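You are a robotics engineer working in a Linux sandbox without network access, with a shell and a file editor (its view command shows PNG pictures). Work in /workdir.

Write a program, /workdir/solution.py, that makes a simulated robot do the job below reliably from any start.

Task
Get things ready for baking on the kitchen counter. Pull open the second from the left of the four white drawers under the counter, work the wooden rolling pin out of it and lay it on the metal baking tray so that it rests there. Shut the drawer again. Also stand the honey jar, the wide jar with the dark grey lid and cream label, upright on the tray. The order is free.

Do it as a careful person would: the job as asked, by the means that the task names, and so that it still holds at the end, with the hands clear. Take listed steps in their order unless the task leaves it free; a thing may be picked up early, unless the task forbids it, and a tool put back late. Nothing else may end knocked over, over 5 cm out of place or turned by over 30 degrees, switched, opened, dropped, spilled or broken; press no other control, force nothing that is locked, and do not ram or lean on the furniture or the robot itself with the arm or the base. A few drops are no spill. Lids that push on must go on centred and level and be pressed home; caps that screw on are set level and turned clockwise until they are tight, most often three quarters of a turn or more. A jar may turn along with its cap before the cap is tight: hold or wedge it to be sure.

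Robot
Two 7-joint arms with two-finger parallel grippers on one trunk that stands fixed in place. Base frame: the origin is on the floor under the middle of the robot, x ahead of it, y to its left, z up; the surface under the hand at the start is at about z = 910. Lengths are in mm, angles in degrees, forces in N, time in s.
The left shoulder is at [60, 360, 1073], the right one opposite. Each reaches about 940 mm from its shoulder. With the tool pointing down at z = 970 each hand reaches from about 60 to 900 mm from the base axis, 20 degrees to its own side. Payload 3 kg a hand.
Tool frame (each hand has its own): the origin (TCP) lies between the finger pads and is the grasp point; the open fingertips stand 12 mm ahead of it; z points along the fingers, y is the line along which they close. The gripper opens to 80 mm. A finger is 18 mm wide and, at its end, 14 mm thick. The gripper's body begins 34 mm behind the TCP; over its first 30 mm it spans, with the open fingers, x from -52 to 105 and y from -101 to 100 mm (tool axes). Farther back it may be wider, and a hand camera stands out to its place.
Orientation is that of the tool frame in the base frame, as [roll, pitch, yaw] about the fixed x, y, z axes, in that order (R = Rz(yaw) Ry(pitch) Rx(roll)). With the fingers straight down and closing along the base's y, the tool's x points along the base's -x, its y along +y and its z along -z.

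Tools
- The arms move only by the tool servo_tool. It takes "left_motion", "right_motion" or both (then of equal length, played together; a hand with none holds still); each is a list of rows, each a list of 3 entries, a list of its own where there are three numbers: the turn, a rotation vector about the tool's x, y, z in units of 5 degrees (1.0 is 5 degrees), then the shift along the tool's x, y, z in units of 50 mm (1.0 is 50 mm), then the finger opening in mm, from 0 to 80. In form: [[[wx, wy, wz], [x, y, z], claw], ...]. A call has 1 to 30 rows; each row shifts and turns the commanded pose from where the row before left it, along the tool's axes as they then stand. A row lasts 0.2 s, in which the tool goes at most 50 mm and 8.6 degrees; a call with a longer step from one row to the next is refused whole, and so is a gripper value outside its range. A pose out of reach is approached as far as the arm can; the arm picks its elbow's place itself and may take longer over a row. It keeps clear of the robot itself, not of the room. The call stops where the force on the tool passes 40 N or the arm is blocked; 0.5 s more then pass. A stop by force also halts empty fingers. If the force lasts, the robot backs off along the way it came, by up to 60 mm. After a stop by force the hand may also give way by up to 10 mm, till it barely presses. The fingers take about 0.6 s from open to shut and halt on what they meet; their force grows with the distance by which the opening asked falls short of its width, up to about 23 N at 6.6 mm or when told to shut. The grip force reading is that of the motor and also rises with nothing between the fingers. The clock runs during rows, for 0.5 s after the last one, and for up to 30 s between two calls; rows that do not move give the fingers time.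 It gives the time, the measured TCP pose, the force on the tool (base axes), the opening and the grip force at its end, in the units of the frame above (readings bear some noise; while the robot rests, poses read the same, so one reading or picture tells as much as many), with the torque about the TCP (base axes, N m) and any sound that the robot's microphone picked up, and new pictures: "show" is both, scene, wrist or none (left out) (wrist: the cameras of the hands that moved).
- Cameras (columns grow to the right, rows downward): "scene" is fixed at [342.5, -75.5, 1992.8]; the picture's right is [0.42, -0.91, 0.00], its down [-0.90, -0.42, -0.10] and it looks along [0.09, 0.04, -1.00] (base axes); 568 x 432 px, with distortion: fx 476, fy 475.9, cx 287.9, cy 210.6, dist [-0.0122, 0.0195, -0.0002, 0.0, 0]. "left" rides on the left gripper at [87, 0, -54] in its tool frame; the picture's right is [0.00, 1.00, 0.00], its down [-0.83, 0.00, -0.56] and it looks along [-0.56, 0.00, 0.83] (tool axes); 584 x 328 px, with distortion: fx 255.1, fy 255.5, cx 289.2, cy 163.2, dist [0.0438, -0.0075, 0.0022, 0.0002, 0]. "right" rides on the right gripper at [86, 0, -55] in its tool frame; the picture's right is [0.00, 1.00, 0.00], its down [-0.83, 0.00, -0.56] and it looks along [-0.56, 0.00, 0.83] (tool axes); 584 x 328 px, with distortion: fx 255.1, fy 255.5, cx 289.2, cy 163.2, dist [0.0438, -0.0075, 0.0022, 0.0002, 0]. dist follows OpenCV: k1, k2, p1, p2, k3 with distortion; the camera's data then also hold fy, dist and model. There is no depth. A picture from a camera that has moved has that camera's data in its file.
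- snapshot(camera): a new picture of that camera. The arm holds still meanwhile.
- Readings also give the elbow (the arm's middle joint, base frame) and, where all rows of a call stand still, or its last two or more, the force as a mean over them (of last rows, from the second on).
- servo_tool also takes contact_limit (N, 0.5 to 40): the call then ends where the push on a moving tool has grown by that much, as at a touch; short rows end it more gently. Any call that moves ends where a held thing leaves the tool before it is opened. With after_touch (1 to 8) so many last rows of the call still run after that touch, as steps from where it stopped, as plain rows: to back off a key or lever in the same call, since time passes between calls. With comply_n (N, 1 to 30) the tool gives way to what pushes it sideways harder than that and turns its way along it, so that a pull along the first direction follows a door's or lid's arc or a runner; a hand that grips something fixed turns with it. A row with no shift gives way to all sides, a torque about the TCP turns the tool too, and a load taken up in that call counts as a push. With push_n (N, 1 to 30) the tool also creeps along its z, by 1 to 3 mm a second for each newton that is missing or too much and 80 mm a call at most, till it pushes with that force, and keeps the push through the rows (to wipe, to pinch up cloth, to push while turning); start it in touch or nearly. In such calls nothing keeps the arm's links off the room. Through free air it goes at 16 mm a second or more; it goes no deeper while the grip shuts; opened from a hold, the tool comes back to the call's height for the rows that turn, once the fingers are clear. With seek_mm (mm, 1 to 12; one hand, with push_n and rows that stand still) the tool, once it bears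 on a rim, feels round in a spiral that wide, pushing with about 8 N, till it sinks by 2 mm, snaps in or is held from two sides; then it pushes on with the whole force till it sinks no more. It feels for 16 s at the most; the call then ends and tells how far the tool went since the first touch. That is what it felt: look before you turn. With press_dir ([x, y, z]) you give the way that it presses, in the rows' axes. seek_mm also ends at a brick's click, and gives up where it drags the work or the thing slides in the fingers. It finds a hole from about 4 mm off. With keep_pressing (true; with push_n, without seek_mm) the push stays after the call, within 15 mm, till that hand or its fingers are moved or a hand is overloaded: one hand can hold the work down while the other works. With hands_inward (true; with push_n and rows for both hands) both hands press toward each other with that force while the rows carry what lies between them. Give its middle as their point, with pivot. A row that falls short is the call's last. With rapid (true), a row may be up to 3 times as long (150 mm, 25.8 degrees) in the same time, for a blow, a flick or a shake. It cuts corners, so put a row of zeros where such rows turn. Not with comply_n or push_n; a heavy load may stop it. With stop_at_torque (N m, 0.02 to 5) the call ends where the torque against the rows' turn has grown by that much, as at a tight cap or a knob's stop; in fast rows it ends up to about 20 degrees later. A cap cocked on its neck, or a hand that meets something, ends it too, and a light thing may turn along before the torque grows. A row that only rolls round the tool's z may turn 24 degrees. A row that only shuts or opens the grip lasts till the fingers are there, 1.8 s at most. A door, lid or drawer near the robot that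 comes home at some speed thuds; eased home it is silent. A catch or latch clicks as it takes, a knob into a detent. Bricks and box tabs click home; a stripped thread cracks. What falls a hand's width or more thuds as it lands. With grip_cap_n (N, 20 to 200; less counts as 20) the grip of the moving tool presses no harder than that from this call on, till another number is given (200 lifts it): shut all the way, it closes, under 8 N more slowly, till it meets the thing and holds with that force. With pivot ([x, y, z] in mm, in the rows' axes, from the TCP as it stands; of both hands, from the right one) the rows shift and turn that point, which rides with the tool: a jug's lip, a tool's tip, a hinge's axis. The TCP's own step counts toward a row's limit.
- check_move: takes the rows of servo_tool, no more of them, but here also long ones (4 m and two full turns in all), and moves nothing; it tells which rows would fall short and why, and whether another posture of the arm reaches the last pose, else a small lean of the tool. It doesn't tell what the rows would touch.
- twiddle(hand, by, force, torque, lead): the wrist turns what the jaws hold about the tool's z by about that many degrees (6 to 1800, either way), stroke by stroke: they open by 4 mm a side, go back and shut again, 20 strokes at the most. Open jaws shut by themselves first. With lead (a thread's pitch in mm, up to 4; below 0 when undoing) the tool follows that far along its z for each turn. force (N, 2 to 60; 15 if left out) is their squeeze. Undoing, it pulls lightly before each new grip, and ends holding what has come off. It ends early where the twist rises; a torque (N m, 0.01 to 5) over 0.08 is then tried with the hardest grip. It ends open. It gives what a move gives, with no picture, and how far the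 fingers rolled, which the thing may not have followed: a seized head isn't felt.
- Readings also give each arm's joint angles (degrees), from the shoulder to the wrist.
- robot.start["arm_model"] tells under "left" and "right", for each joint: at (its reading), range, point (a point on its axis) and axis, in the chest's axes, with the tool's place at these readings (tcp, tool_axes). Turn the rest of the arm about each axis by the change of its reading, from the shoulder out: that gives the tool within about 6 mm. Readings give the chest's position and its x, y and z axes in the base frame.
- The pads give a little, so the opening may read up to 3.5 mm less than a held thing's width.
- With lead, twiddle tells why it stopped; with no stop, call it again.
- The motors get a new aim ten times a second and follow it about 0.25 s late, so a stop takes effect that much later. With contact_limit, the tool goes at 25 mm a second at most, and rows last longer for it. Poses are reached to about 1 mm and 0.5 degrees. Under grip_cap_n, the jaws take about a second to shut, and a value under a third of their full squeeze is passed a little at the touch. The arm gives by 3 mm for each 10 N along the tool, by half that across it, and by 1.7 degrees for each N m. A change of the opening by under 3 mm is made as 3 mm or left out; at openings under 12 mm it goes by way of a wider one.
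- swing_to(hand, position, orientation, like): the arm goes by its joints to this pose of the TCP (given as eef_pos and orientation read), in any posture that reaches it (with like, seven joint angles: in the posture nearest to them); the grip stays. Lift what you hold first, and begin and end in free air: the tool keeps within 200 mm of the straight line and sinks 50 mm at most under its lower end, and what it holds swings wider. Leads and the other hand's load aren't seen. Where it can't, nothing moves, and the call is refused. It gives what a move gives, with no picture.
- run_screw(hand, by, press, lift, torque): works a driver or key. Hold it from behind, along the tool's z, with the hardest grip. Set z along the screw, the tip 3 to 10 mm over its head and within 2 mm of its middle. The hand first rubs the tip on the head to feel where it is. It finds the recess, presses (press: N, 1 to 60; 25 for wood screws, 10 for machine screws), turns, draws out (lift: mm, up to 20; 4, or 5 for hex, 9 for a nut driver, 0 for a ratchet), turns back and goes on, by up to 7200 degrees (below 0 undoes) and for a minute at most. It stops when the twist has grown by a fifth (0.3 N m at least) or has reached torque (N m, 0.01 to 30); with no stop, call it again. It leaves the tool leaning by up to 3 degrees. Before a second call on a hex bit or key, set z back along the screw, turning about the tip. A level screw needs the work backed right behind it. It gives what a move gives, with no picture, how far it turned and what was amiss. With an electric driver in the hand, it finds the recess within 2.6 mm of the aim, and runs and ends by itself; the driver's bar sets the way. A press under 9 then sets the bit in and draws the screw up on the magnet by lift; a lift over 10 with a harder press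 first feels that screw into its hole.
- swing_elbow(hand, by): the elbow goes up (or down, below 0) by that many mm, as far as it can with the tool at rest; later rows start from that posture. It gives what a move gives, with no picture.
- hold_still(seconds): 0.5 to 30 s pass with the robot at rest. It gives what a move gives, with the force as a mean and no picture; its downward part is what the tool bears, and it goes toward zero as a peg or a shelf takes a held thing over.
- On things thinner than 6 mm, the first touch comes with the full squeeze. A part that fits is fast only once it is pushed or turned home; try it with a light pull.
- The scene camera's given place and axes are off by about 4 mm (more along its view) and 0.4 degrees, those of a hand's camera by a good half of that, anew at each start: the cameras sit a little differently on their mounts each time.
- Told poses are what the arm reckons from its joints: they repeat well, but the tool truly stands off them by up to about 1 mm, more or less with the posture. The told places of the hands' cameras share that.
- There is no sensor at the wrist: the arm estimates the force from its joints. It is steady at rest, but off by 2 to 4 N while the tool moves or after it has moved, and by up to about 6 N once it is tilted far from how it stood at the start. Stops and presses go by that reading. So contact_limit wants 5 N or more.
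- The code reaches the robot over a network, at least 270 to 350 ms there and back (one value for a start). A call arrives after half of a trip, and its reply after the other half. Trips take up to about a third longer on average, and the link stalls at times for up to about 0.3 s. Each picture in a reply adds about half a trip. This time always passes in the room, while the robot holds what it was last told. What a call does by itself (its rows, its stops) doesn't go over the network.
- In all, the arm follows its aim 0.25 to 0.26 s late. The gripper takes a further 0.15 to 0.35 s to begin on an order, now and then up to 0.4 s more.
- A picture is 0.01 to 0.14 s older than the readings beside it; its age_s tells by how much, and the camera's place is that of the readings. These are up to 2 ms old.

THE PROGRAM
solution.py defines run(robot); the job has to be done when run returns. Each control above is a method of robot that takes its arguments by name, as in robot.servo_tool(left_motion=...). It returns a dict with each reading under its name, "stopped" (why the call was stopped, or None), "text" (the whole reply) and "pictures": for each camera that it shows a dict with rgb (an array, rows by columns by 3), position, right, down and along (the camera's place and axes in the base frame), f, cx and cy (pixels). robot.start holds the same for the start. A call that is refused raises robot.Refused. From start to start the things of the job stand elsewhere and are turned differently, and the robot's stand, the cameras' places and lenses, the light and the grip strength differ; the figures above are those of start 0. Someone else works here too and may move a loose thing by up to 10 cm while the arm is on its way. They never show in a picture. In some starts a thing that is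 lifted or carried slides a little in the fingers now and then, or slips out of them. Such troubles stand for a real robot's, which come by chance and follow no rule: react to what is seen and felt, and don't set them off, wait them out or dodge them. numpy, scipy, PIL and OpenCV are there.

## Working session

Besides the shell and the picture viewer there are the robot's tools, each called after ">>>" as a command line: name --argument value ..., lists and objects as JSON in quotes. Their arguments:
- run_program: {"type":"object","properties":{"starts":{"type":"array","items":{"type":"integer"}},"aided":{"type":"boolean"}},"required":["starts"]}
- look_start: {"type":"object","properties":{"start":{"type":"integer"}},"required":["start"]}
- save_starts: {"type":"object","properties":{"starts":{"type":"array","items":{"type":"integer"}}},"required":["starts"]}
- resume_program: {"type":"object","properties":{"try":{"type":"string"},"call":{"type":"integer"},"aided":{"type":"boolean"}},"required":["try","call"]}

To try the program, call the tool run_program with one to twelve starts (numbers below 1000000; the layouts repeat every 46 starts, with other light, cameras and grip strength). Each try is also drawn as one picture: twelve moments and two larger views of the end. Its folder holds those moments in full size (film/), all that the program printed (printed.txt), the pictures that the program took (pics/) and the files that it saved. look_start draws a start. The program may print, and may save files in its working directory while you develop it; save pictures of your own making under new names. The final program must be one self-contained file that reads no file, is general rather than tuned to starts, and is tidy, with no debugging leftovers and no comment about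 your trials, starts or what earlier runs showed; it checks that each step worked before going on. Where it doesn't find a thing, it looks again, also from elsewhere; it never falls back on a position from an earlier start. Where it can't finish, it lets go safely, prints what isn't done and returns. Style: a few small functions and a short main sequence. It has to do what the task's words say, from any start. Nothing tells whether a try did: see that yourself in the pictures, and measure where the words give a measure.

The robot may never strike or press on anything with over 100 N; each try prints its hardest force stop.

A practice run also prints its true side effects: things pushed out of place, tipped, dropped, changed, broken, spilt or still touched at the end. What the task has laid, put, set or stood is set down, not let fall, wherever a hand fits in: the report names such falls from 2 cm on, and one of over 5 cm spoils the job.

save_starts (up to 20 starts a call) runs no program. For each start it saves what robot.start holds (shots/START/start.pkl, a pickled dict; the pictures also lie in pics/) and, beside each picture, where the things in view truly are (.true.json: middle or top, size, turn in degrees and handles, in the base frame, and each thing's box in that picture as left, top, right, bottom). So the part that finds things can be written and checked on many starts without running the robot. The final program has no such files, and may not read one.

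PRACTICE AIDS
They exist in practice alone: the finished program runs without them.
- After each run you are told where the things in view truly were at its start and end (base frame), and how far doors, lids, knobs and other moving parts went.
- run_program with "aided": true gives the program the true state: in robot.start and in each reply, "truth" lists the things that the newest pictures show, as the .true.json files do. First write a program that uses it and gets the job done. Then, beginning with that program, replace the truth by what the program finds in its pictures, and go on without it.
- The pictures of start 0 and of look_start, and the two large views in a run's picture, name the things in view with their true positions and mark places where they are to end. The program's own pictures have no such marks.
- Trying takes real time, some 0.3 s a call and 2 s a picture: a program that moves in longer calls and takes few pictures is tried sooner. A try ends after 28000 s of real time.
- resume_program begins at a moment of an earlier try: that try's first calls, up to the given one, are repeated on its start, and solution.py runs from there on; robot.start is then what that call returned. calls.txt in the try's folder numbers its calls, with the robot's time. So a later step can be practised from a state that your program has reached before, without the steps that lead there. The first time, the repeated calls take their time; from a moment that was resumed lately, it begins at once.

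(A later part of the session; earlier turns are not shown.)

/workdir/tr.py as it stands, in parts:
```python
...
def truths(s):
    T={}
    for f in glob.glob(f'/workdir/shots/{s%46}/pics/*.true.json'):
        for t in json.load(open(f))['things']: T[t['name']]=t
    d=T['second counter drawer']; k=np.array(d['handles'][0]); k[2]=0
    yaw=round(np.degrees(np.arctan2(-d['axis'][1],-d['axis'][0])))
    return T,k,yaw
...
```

```bash
cd /workdir; ls; cat devlib.py; cat e5.py; cat geo.py; cat tr.py; cat mk.sh; cat shp.py; nproc; free -g
```

```text
col.py
devlib.py
e1.py
e2.py
e3.py
e4.py
e5.py
geo.py
kin.py
lst.py
mk.sh
mont.py
pics
runs
sh.py
shots
shp.py
solution.py
start0
tr.py
v
import numpy as np, cv2, pickle
from scipy.spatial.transform import Rotation as Rot
def pose(r,h):
    return np.array(r[h+'_eef_pos'],float), Rot.from_euler('xyz',r[h+'_orientation'],degrees=True).as_matrix()
def tool(yaw=0,tilt=0,spin=0):
    """fingers down, tipped forward by tilt toward heading yaw; spin about the fingers"""
    return (Rot.from_euler('z',yaw,degrees=True)*Rot.from_euler('y',-tilt,degrees=True)).as_matrix()@np.diag([-1.,1,-1])@Rot.from_euler('z',spin,degrees=True).as_matrix()
def rows(p,R,way,claw,step=45,turn=8):
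    out=[]
    for q,S in way:
        q=np.array(q,float)
        w=Rot.from_matrix(R.T@S).as_rotvec()
        n=max(1,int(np.ceil(max(np.linalg.norm(q-p)/step,np.degrees(np.linalg.norm(w))/turn))))
        d=(q-p)/n
        for i in range(n):
            out.append([list(np.degrees(w/n)/5),list(R.T@d/50),claw])
            R=R@Rot.from_rotvec(w/n).as_matrix()
        p=q
    return out
class Bot:
    def __init__(s,robot):
        s.robot=robot; s.r=robot.start; s.claw={'left':80,'right':80}; s.n=0
    def log(s,h,tag=''):
        r=s.r
        print(tag,h,r['clock'],r[h+'_eef_pos'],r[h+'_orientation'],'F',r[h+'_contact_force'],'gap',r[h+'_finger_gap'],r[h+'_gripper_force'],'q',r[h+'_joint angles'],'el',r[h+'_elbow'],r['stopped'])
    def go(s,h,way,claw=None,step=45,turn=8,tag='',**k):
        if claw is not None: s.claw[h]=claw
        p,R=pose(s.r,h)
        rw=rows(p,R,way,s.claw[h],step,turn)
        for i in range(0,len(rw),30):
            s.r=s.robot.servo_tool(**{h+'_motion':rw[i:i+30]},**k)
            if s.r['stopped']: break
        s.log(h,tag)
        return s.r
    def grip(s,h,claw,**k):
        s.claw[h]=claw
        s.r=s.robot.servo_tool(**{h+'_motion':[[[0,0,0],[0,0,0],claw]]*2},**k)
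        s.log(h,'grip')
    def snap(s,c,tag=''):
        r=s.robot.snapshot(camera=c)
        pickle.dump(r,open(f'snap{s.n:02d}_{c}_{tag}.pkl','wb')); s.n+=1
        return r
def truth(r,n):
    for t in r.get('truth',[]):
        if t['name']==n: return t
def long_rows(p,R,way,claw):
    out=[]
    for q,S in way:
        q=np.array(q,float)
        out.append([list(np.degrees(Rot.from_matrix(R.T@S).as_rotvec())/5),list(R.T@(q-p)/50),claw]); p,R=q,S
    return out
def rx(a): return Rot.from_euler('x',a,degrees=True).as_matrix()
def rz(a): return Rot.from_euler('z',a,degrees=True).as_matrix()
def ry(a): return Rot.from_euler('y',a,degrees=True).as_matrix()
def run(robot):
    b=Bot(robot)
    d=truth(robot.start,'second counter drawer')
    k=np.array(d['handles'][0]); k[2]=0; u=-np.array(d['axis']); u/=np.linalg.norm(u); yaw=np.degrees(np.arctan2(u[1],u[0]))
    K=lambda x,y,z: k+rz(yaw)@[x,y,z]
    lg=b.log
    b.log=lambda h,tag='': (lg(h,tag) if b.r['stopped'] or tag.startswith('!') else None)
    def fits(h,way):
        return 'every row' in robot.check_move(**{h+'_motion':long_rows(*pose(b.r,h),way,50)})['text']
    sg={'right':-1,'left':1}
    SH={h:np.array([60,360*sg[h],0.]) for h in sg}
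    def swing(h,p,T,like=(0,-20,0,120,0,80,0)):
        try: b.r=robot.swing_to(hand=h,position=list(p),orientation=list(Rot.from_matrix(T).as_euler('xyz',degrees=True)),like=list(like))
        except robot.Refused as e:
            print('swing refused',e); b.go(h,[(p,T)])
    def near(h,p,lim):
        v=(p-SH[h])*[1,1,0]; n=np.linalg.norm(v); return p-v*max(0,1-lim/n)
    def park(h): swing(h,(330,520*sg[h],1250),tool(20*sg[h],0))
    b.go('left',[((290,300,1130),tool(0,8))]); b.go('right',[((290,-300,1130),tool(0,8))])
    b.snap('left','front'); b.snap('right','front')
    j=np.array(truth(robot.start,'jar of honey')['centre']); t=np.array(truth(robot.start,'baking tray')['centre'])
    h=min(sg,key=lambda h:np.linalg.norm(j-SH[h])); o='left' if h=='right' else 'right'
    p=near(o,K(100,-150+430*sg[o],1300),580); v=t-p
    swing(o,p,tool(np.degrees(np.arctan2(v[1],v[0])),12))
    b.go(h,[(near(h,K(30,-150,1270),650),tool(yaw,0))]); b.snap(h,'top')
    b.go(h,[(near(h,K(120,-230,1250),720),tool(yaw,14))]); b.snap(h,'top')
    b.go(h,[(near(h,K(120,-450,1250),720),tool(yaw,14))]); b.snap(h,'top'); b.snap(o,'side')
    hd=np.degrees(np.arctan2(j[1]-SH[h][1],j[0]-60))
    T=tool(hd,52,180)
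    P=np.array([j[0],j[1],1005])
    swing(h,P-T[:,2]*170+[0,0,60],T,(0,10,0,100,0,20,-180)); b.snap(h,'jar')
    b.go(h,[(P-T[:,2]*75,T)],tag='!jar'); b.snap(h,'jar'); b.snap(o,'side')
    b.go(h,[(P-T[:,2]*170+[0,0,100],T)])
    park(h); park(o)
    done=False
    for h,psi in [('right',15),('left',-15),('right',30),('left',-30),('right',0),('left',0)]:
        T=rz(yaw)@rx(-psi)@tool(0,58); T0=rz(yaw)@rx(-psi/2)@tool(0,29)
        way=[(K(-90,0,1140),tool(yaw,0)),(K(-90,0,960),T0),(K(-90,0,800),T),(K(-40,0,760),T),(K(0,0,760),T),(K(-145,0,760),T)]
        up=rz(yaw)@rx(-psi)@[0,0,1.]
        out=[(K(-145,0,760)+up*110,T),(K(-145,0,960),T0),(K(-90,0,900),tool(yaw,0))]
        if fits(h,way+out): done=True; break
    print('knob by',h,psi,done)
    if not done: return
    b.go(h,way[:3],claw=56); b.snap(h,'knob')
    b.go(h,way[3:5],step=25); b.grip(h,0); b.go(h,way[5:],step=20); F=b.r[h+'_contact_force']; b.grip(h,56)
    b.go(h,out[:2]); b.go(h,out[2:],claw=0); b.snap(h,'half')
    smax=355
    while min(K(23-smax,y,0)[0] for y in (-157,157))<198: smax-=1
    T=tool(yaw,0)
    way=[(K(-145+68,0,880),T),(K(-145+68,0,814),T),(K(-smax+50,0,814),T),(K(-smax+62,0,814),T),(K(-smax+62,0,900),T)]
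    if not fits(h,way):
        b.go(h,[(K(-90,0,1140),T)]); park(h); h='left' if h=='right' else 'right'; way=[(K(-90,0,1140),T)]+way; print('hook by',h,fits(h,way))
    b.go(h,way[:-3],claw=0,step=30); b.go(h,way[-3:-2],step=18); b.go(h,way[-2:],step=30)
    b.go(h,[(K(-smax+190,0,1000),tool(yaw,-10))],claw=80); r=b.snap(h,'pin')
    b.go(h,[(K(-smax+190,0,880),tool(yaw,0))],claw=80); r=b.snap(h,'pin')
    p=truth(r,'rolling pin'); d=truth(r,'second counter drawer')
    print('F',F,'smax',smax,d['now'],'PIN',(rz(-yaw)@(np.array(p['centre'])-K(-d['now'],0,0))).round(),(p['yaw']-yaw)%180-90,p['size'])
import numpy as np, cv2, pickle
def project(c,P):
    d=np.asarray(P,float)-c['position']
    z=d@c['along']; zz=np.where(z>1,z,np.nan)
    x=d@c['right']/zz; y=d@c['down']/zz
    k1,k2,p1,p2,k3=c['dist']; r=x*x+y*y
    r=np.where(r<3,r,np.nan)
    g=1+k1*r+k2*r*r+k3*r**3
    u=x*g+2*p1*x*y+p2*(r+2*x*x); v=y*g+p1*(r+2*y*y)+2*p2*x*y
    return np.stack([c['cx']+c['f']*u,c['cy']+c['fy']*v],-1)
def rays(c,uv):
    K=np.array([[c['f'],0,c['cx']],[0,c['fy'],c['cy']],[0,0,1]])
    n=cv2.undistortPoints(np.asarray(uv,float).reshape(-1,1,2),K,np.asarray(c['dist'],float)).reshape(-1,2)
    d=n[:,:1]*c['right']+n[:,1:]*c['down']+c['along']
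    return d/np.linalg.norm(d,axis=1,keepdims=True)
def warp(c,P):
    uv=np.nan_to_num(project(c,P),nan=-10).astype(np.float32)
    return cv2.remap(c['rgb'],uv[...,0],uv[...,1],cv2.INTER_CUBIC)
def pic(f):
    r=pickle.load(open(f,'rb')); return list(r['pictures'].values())[0]
def grid(im,us,vs,step=100):
    im=np.ascontiguousarray(im)
    for i,u in enumerate(us):
        if round(u,3)%step==0: cv2.line(im,(i,0),(i,8),(0,255,255)); cv2.putText(im,str(int(u)),(i,20),0,0.4,(0,255,255))
    for j,v in enumerate(vs):
        if round(v,3)%step==0: cv2.line(im,(0,j),(8,j),(0,255,255)); cv2.putText(im,str(int(v)),(10,j+4),0,0.4,(0,255,255))
    return im
def tri(obs):
    A=np.zeros((3,3));b=np.zeros(3)
    for c,uv in obs:
        d=rays(c,[uv])[0]; M=np.eye(3)-np.outer(d,d); A+=M; b+=M@c['position']
    return np.linalg.solve(A,b)
import json,glob,numpy as np
from devlib import rz
def truths(s):
    T={}
    for f in glob.glob(f'/workdir/shots/{s%46}/pics/*.true.json'):
        for t in json.load(open(f))['things']: T[t['name']]=t
    d=T['second counter drawer']; k=np.array(d['handles'][0]); k[2]=0
    yaw=round(np.degrees(np.arctan2(-d['axis'][1],-d['axis'][0])))
    return T,k,yaw
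if __name__=='__main__':
  for s in range(36):
    T,k,yaw=truths(s); t=T['baking tray']; c=rz(-yaw)@(t['centre']-k); a=t['yaw']-yaw
    g=np.array([[x,y,0] for x in np.linspace(-150,150,61) for y in np.linspace(-110,110,45)])@rz(a).T+c
    m=abs(g[:,1])<115
    j=rz(-yaw)@(T['jar of honey']['centre']-k)
    print(s,k[:2],yaw,'tray',c[:2].round(),round(a%180),'minx',round(g[:,0].min()),'lip',round(g[m,0].min()) if m.any() else None,'maxx',round(g[:,0].max()),'jar',j[:2].round())
#!/bin/bash
# mk.sh body.py -> solution.py
cat /workdir/devlib.py "$1" > /workdir/solution.py
import sys,cv2,glob
from geo import *
from sh import sheet
ims=[]
for f in sys.argv[3:]:
    im=pic(f)['rgb'][...,::-1].copy(); cv2.putText(im,f.split('/')[1]+' '+f.split('/')[2][4:-4],(4,14),0,0.45,(0,255,255)); ims.append(im)
sheet(ims,'v/t.png',int(sys.argv[1]),float(sys.argv[2]))
2
               total        used        free      shared  buff/cache   available
Mem:               3           0           3           0           0           3
Swap:              0           0           0
```

```bash
cd /workdir; ls runs; ls runs/008_start3; cat sh.py; cat kin.py; python shp.py 3 1 runs/008_start3/snap*.pkl
```

```text
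003_start2
004_start2
005_start0
006_start1
006_start15
006_start18
006_start26
006_start29
006_start33
006_start7
006_start9
007_start0
007_start1
007_start7
008_start10
008_start15
008_start17
008_start26
008_start28
008_start29
008_start3
008_start33
008_start4
008_start47
008_start6
008_start9
calls.txt
film
film.png
pics
printed.txt
snap00_left_front.pkl
snap01_right_front.pkl
snap02_right_top.pkl
snap03_right_top.pkl
snap04_right_top.pkl
snap05_left_side.pkl
snap06_right_jar.pkl
snap07_right_jar.pkl
snap08_left_side.pkl
snap09_right_knob.pkl
snap10_right_half.pkl
snap11_right_pin.pkl
snap12_right_pin.pkl
solution.py
import sys,cv2,numpy as np
def sheet(files,name,cols=2,scale=1):
    ims=[cv2.imread(f) if isinstance(f,str) else f for f in files]
    if scale!=1: ims=[cv2.resize(i,None,fx=scale,fy=scale,interpolation=cv2.INTER_CUBIC if scale>1 else cv2.INTER_AREA) for i in ims]
    h=max(i.shape[0] for i in ims); w=max(i.shape[1] for i in ims)
    ims=[cv2.copyMakeBorder(i,0,h-i.shape[0],0,w-i.shape[1],0) for i in ims]
    while len(ims)%cols: ims.append(np.zeros_like(ims[0]))
    cv2.imwrite(name,np.vstack([np.hstack(ims[i:i+cols]) for i in range(0,len(ims),cols)]))
if __name__=='__main__':
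    sheet(sys.argv[3:],'/workdir/v/t.png',int(sys.argv[1]),float(sys.argv[2]))
import numpy as np, pickle
from scipy.spatial.transform import Rotation as Rot
from devlib import tool
AM=pickle.load(open('/workdir/shots/0/start.pkl','rb'))['arm_model']
def rot(a,t):
    a=a/np.linalg.norm(a);K=np.array([[0,-a[2],a[1]],[a[2],0,-a[0]],[-a[1],a[0],0]]);return np.eye(3)+np.sin(t)*K+(1-np.cos(t))*K@K
def fk(h,q):
    m=AM[h];R=np.eye(3);t=np.array([0,0,1073.]);P=[];A=[]
    for i in range(7):
        p=np.array(m['point'][i]);a=np.array(m['axis'][i])
        P.append(R@p+t);A.append(R@a)
        Q=rot(a,np.radians(q[i]-m['at'][i]));t=t+R@(p-Q@p);R=R@Q
    return R@np.array(m['tcp'])+t,R@np.array(m['tool_axes']).T,np.array(P),np.array(A)
def ik(h,p,R,q0,fix=None,it=60):
    q=np.array(q0,float);lo,hi=np.array(AM[h]['range']).T
    for _ in range(it):
        t,S,P,A=fk(h,q)
        e=np.r_[p-t,200*Rot.from_matrix(R@S.T).as_rotvec()]
        if np.linalg.norm(e)<0.3: return q
        J=np.r_[np.cross(A,t-P).T,200*A.T]
        if fix is not None: J[:,fix]=0
        d=np.degrees(J.T@np.linalg.solve(J@J.T+100*np.eye(6),e))
        q=np.clip(q+d*min(1,20/np.abs(d).max()),lo,hi)
    return None
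def margin(h,q):
    lo,hi=np.array(AM[h]['range']).T
    return np.minimum(q-lo,hi-q).min()
def sols(h,p,R,n=30,seed=0):
    rng=np.random.default_rng(seed);lo,hi=np.array(AM[h]['range']).T;out=[]
    for _ in range(n):
        q=ik(h,np.array(p,float),R,lo+(hi-lo)*(0.15+0.7*rng.random(7)))
        if q is not None: out.append(q)
    return out
if __name__=='__main__':
    np.set_printoptions(precision=0,suppress=True,linewidth=150)
    print(fk('right',[-77.2, -83.4, 122.0, 107.9, 12.0, -3.9, 79.4])[::2])
    for name,k,yaw in [('a',(468,163),0),('b',(468,13),0),('c',(518,212),0),('d',(605,128),45),('e',(517,-287),-45)]:
        u=np.array([np.cos(np.radians(yaw)),np.sin(np.radians(yaw)),0])
        for h in ('left','right'):
            for s in (0,140):
                S=sols(h,np.r_[k,760]-u*s,tool(yaw,55),40)
                S.sort(key=lambda q:-margin(h,q))
                print(name,h,s,len(S))
                for q in S[:2]:
                    P=fk(h,q)[2];print('     ',q,round(margin(h,q)),'el',P[3],'wr',P[4])
```

View /workdir/v/t.png

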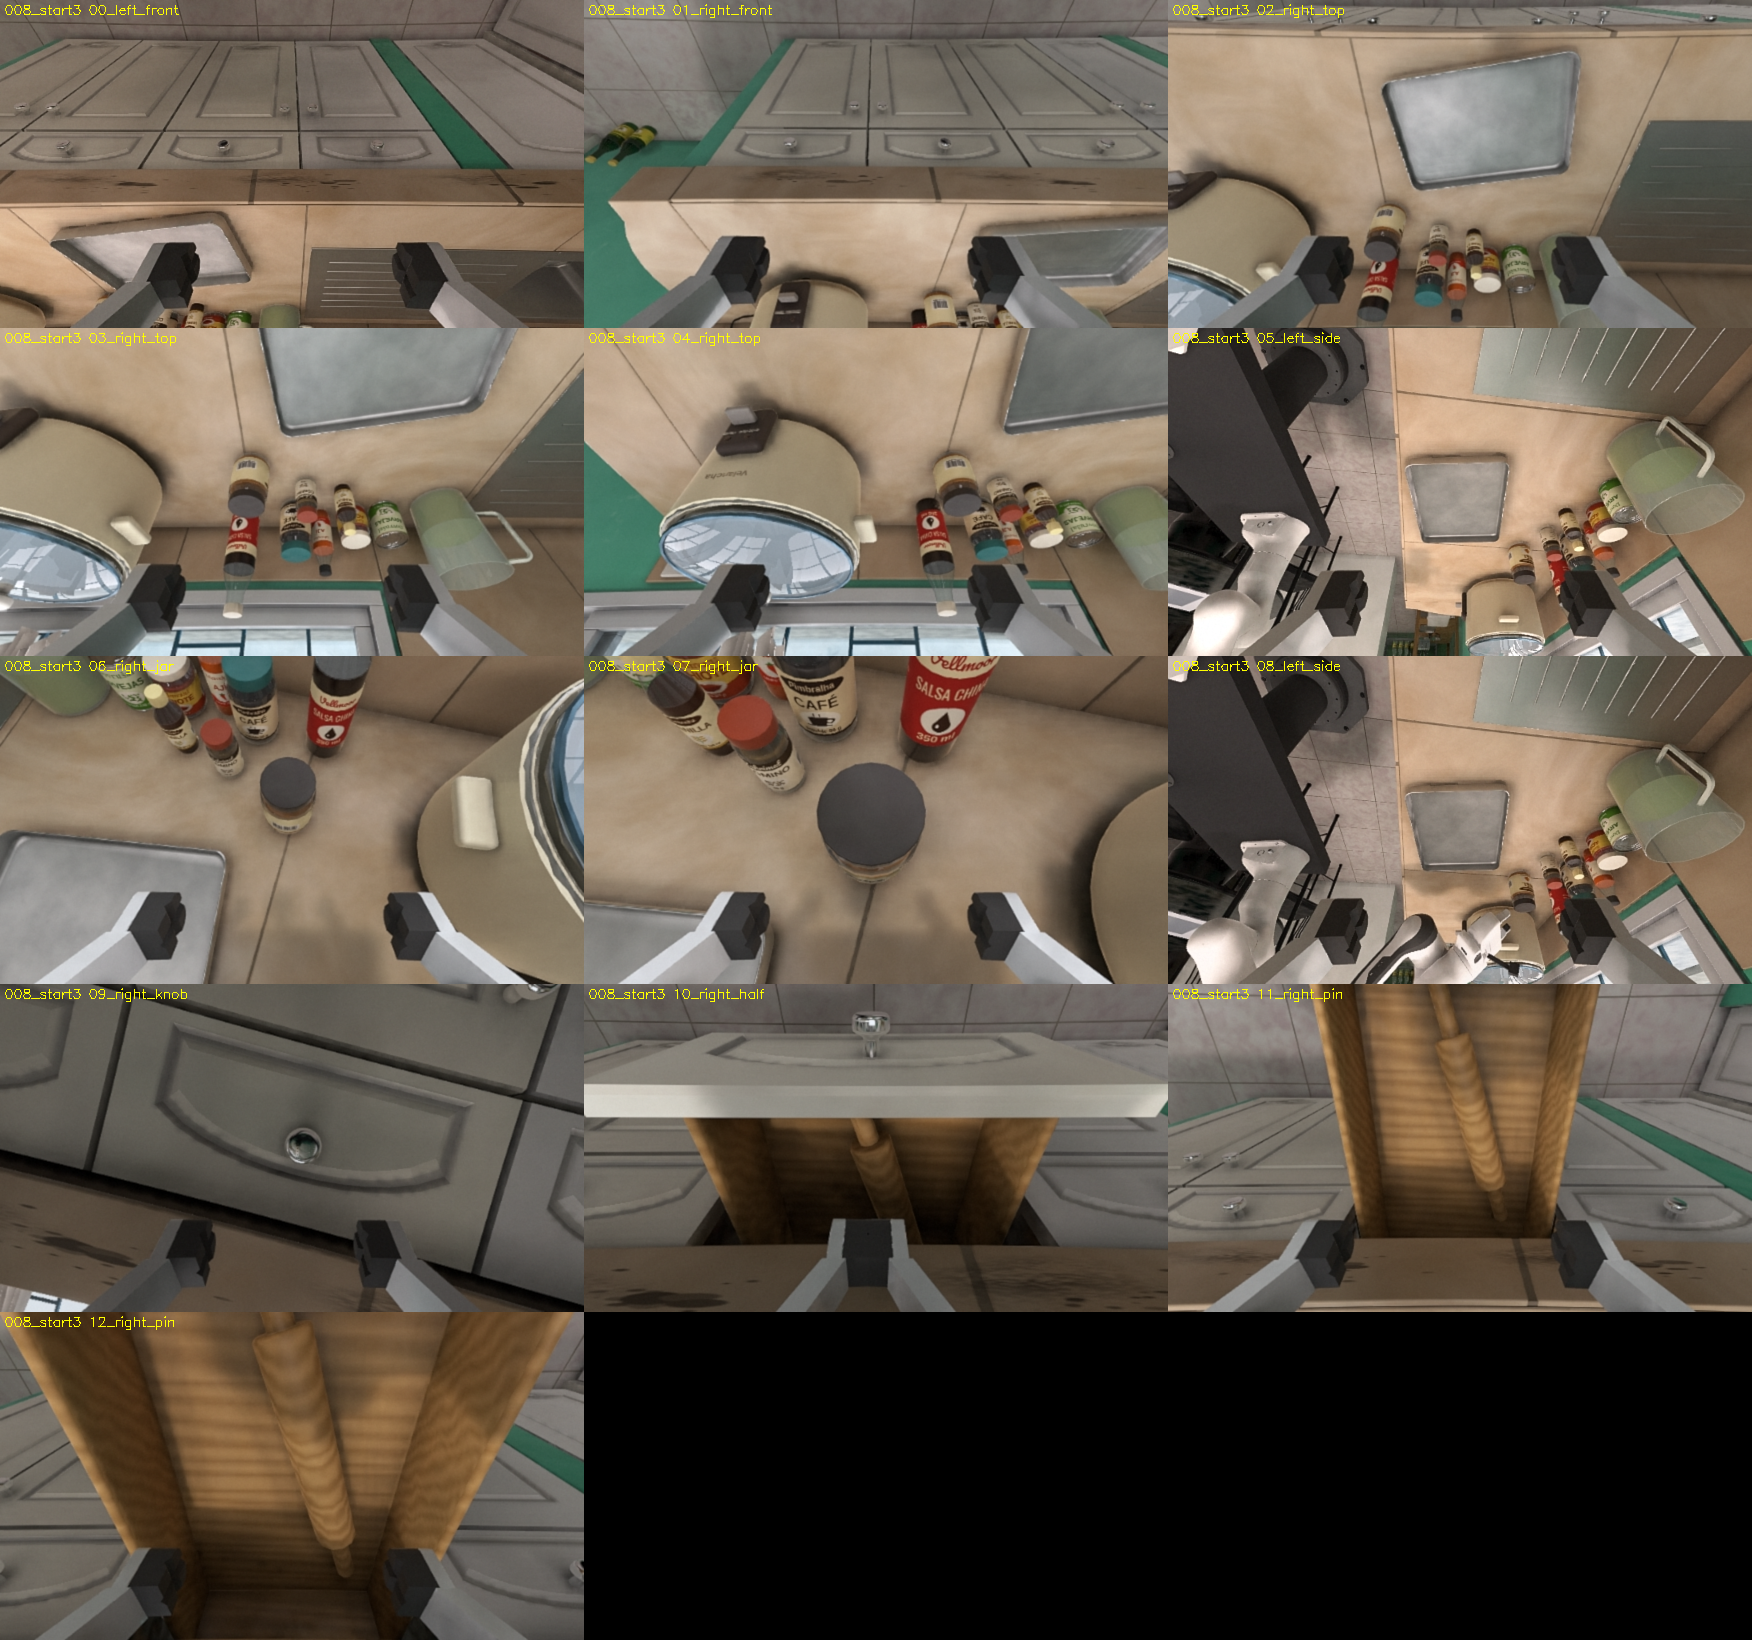

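```bash
cd /workdir; python shp.py 3 1 runs/008_start*/snap11*.pkl; cp v/t.png v/a.png; python tr.py; python - <<'E'
from tr import *
print(sorted({round(truths(s)[0]['second counter drawer']['handles'][0][2]) for s in range(36)}))
print(truths(0)[0].keys())
for n in ('jar of honey','baking tray','second counter drawer'): print(truths(0)[0][n])
E
```

```text
0 [468. 163.] 0 tray [ 155. -111.] 136 minx -29 lip -29 maxx 339 jar [ 396. -323.]
1 [605. 128.] 45 tray [ 107. -182.] 86 minx -13 lip 2 maxx 228 jar [355. -85.]
2 [568. 112.] 0 tray [ 133. -291.] 179 minx -19 lip None maxx 285 jar [ 393. -330.]
3 [518. 162.] 0 tray [ 150. -108.] 99 minx 18 lip 18 maxx 282 jar [ 363. -298.]
4 [518. 112.] 0 tray [ 134. -228.] 122 minx -39 lip 33 maxx 307 jar [ 374. -349.]
5 [568. 112.] 0 tray [170. -96.] 154 minx -13 lip -4 maxx 353 jar [ 351. -322.]
6 [568. 162.] 0 tray [172. -82.] 118 minx 4 lip 4 maxx 340 jar [ 365. -363.]
7 [ 517. -287.] -45 tray [194. -94.] 87 minx 77 lip 83 maxx 312 jar [ 373. -355.]
8 [468. 112.] 0 tray [ 154. -196.] 105 minx 9 lip 9 maxx 299 jar [ 385. -294.]
9 [468. 112.] 0 tray [ 103. -234.] 82 minx -27 lip 9 maxx 233 jar [ 386. -314.]
10 [518. 162.] 0 tray [ 141. -185.] 91 minx 28 lip 28 maxx 254 jar [ 314. -144.]
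11 [568. 162.] 0 tray [189. -88.] 8 minx 25 lip 25 maxx 353 jar [ 373. -365.]
12 [568. 112.] 0 tray [ 187. -106.] 146 minx 1 lip 1 maxx 373 jar [ 369. -356.]
13 [568. 112.] 0 tray [ 152. -150.] 125 minx -24 lip -24 maxx 328 jar [ 400. -343.]
14 [568. 162.] 0 tray [ 135. -146.] 53 minx -43 lip 23 maxx 313 jar [ 379. -286.]
15 [568.  13.] 0 tray [ 159. -170.] 40 minx -27 lip 54 maxx 345 jar [ 412. -273.]
16 [518. 163.] 0 tray [ 164. -173.] 167 minx -7 lip 23 maxx 335 jar [ 390. -336.]
17 [ 517. -287.] -45 tray [ 148. -160.] 102 minx 10 lip 10 maxx 287 jar [ 385. -288.]
18 [518. 212.] 0 tray [ 220. -206.] 89 minx 107 lip 112 maxx 333 jar [ 389. -295.]
19 [518. 162.] 0 tray [ 120. -228.] 99 minx -12 lip -12 maxx 252 jar [ 361. -344.]
20 [518. 162.] 0 tray [ 214. -140.] 91 minx 101 lip 101 maxx 327 jar [ 377. -364.]
21 [568. 112.] 0 tray [ 172. -203.] 5 minx 13 lip 13 maxx 331 jar [ 400. -308.]
22 [518. 112.] 0 tray [ 142. -229.] 130 minx -39 lip 46 maxx 323 jar [ 412. -272.]
23 [568. 112.] 0 tray [ 132. -176.] 121 minx -40 lip -40 maxx 304 jar [ 395. -281.]
24 [518. 163.] 0 tray [142. -90.] 79 minx 5 lip 25 maxx 279 jar [ 389. -296.]
25 [468. 163.] 0 tray [ 197. -247.] 87 minx 79 lip 94 maxx 315 jar [ 378. -315.]
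26 [468.  13.] 0 tray [ 166. -115.] 155 minx -16 lip 3 maxx 348 jar [ 402. -311.]
27 [568. 112.] 0 tray [ 130. -181.] 172 minx -34 lip -12 maxx 294 jar [ 354. -277.]
28 [518. 212.] 0 tray [ 172. -106.] 113 minx 12 lip 12 maxx 332 jar [ 382. -368.]
29 [518. -38.] 0 tray [ 175. -161.] 157 minx -6 lip 33 maxx 356 jar [ 412. -272.]
30 [518. 212.] 0 tray [ 175. -105.] 167 minx 4 lip 20 maxx 346 jar [ 308. -315.]
31 [568. 112.] 0 tray [195. -88.] 9 minx 30 lip 30 maxx 360 jar [ 396. -354.]
32 [518. 212.] 0 tray [ 151. -215.] 3 minx -5 lip -5 maxx 307 jar [ 357. -319.]
33 [ 517. -216.] -45 tray [ 119. -113.] 5 minx -40 lip -40 maxx 278 jar [ 368. -297.]
34 [518. 162.] 0 tray [212. -89.] 4 minx 55 lip 55 maxx 369 jar [ 396. -321.]
35 [568. 112.] 0 tray [ 178. -109.] 53 minx 0 lip 36 maxx 356 jar [ 390. -366.]
[760]
dict_keys(['second counter drawer', 'baking tray', 'jar of honey', 'rice cooker lid', 'rice cooker lever', 'rice cooker pot', 'rice cooker', 'jug of lemonade'])
{'name': 'jar of honey', 'centre': [864.0, -160.0, 962.0], 'size': [68.0, 68.0, 105.0], 'yaw': 19.0, 'tilt': 0, 'foot_top_z': [910.0, 1015.0], 'box': [-15, 207, 70, 280]}
{'name': 'baking tray', 'centre': [623.0, 52.0, 922.0], 'size': [300.0, 220.0, 25.0], 'yaw': -44.0, 'tilt': 0, 'foot_top_z': [910.0, 935.0], 'box': [-15, -6, 235, 203]}
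{'name': 'second counter drawer', 'centre': [671.0, 163.0, 731.0], 'handles': [[468.0, 163.0, 760.0]], 'moves': 'slides', 'axis': [-1.0, 0.0, 0.0], 'now': 0.0, 'shut_open': [0.0, 370.0]}
```

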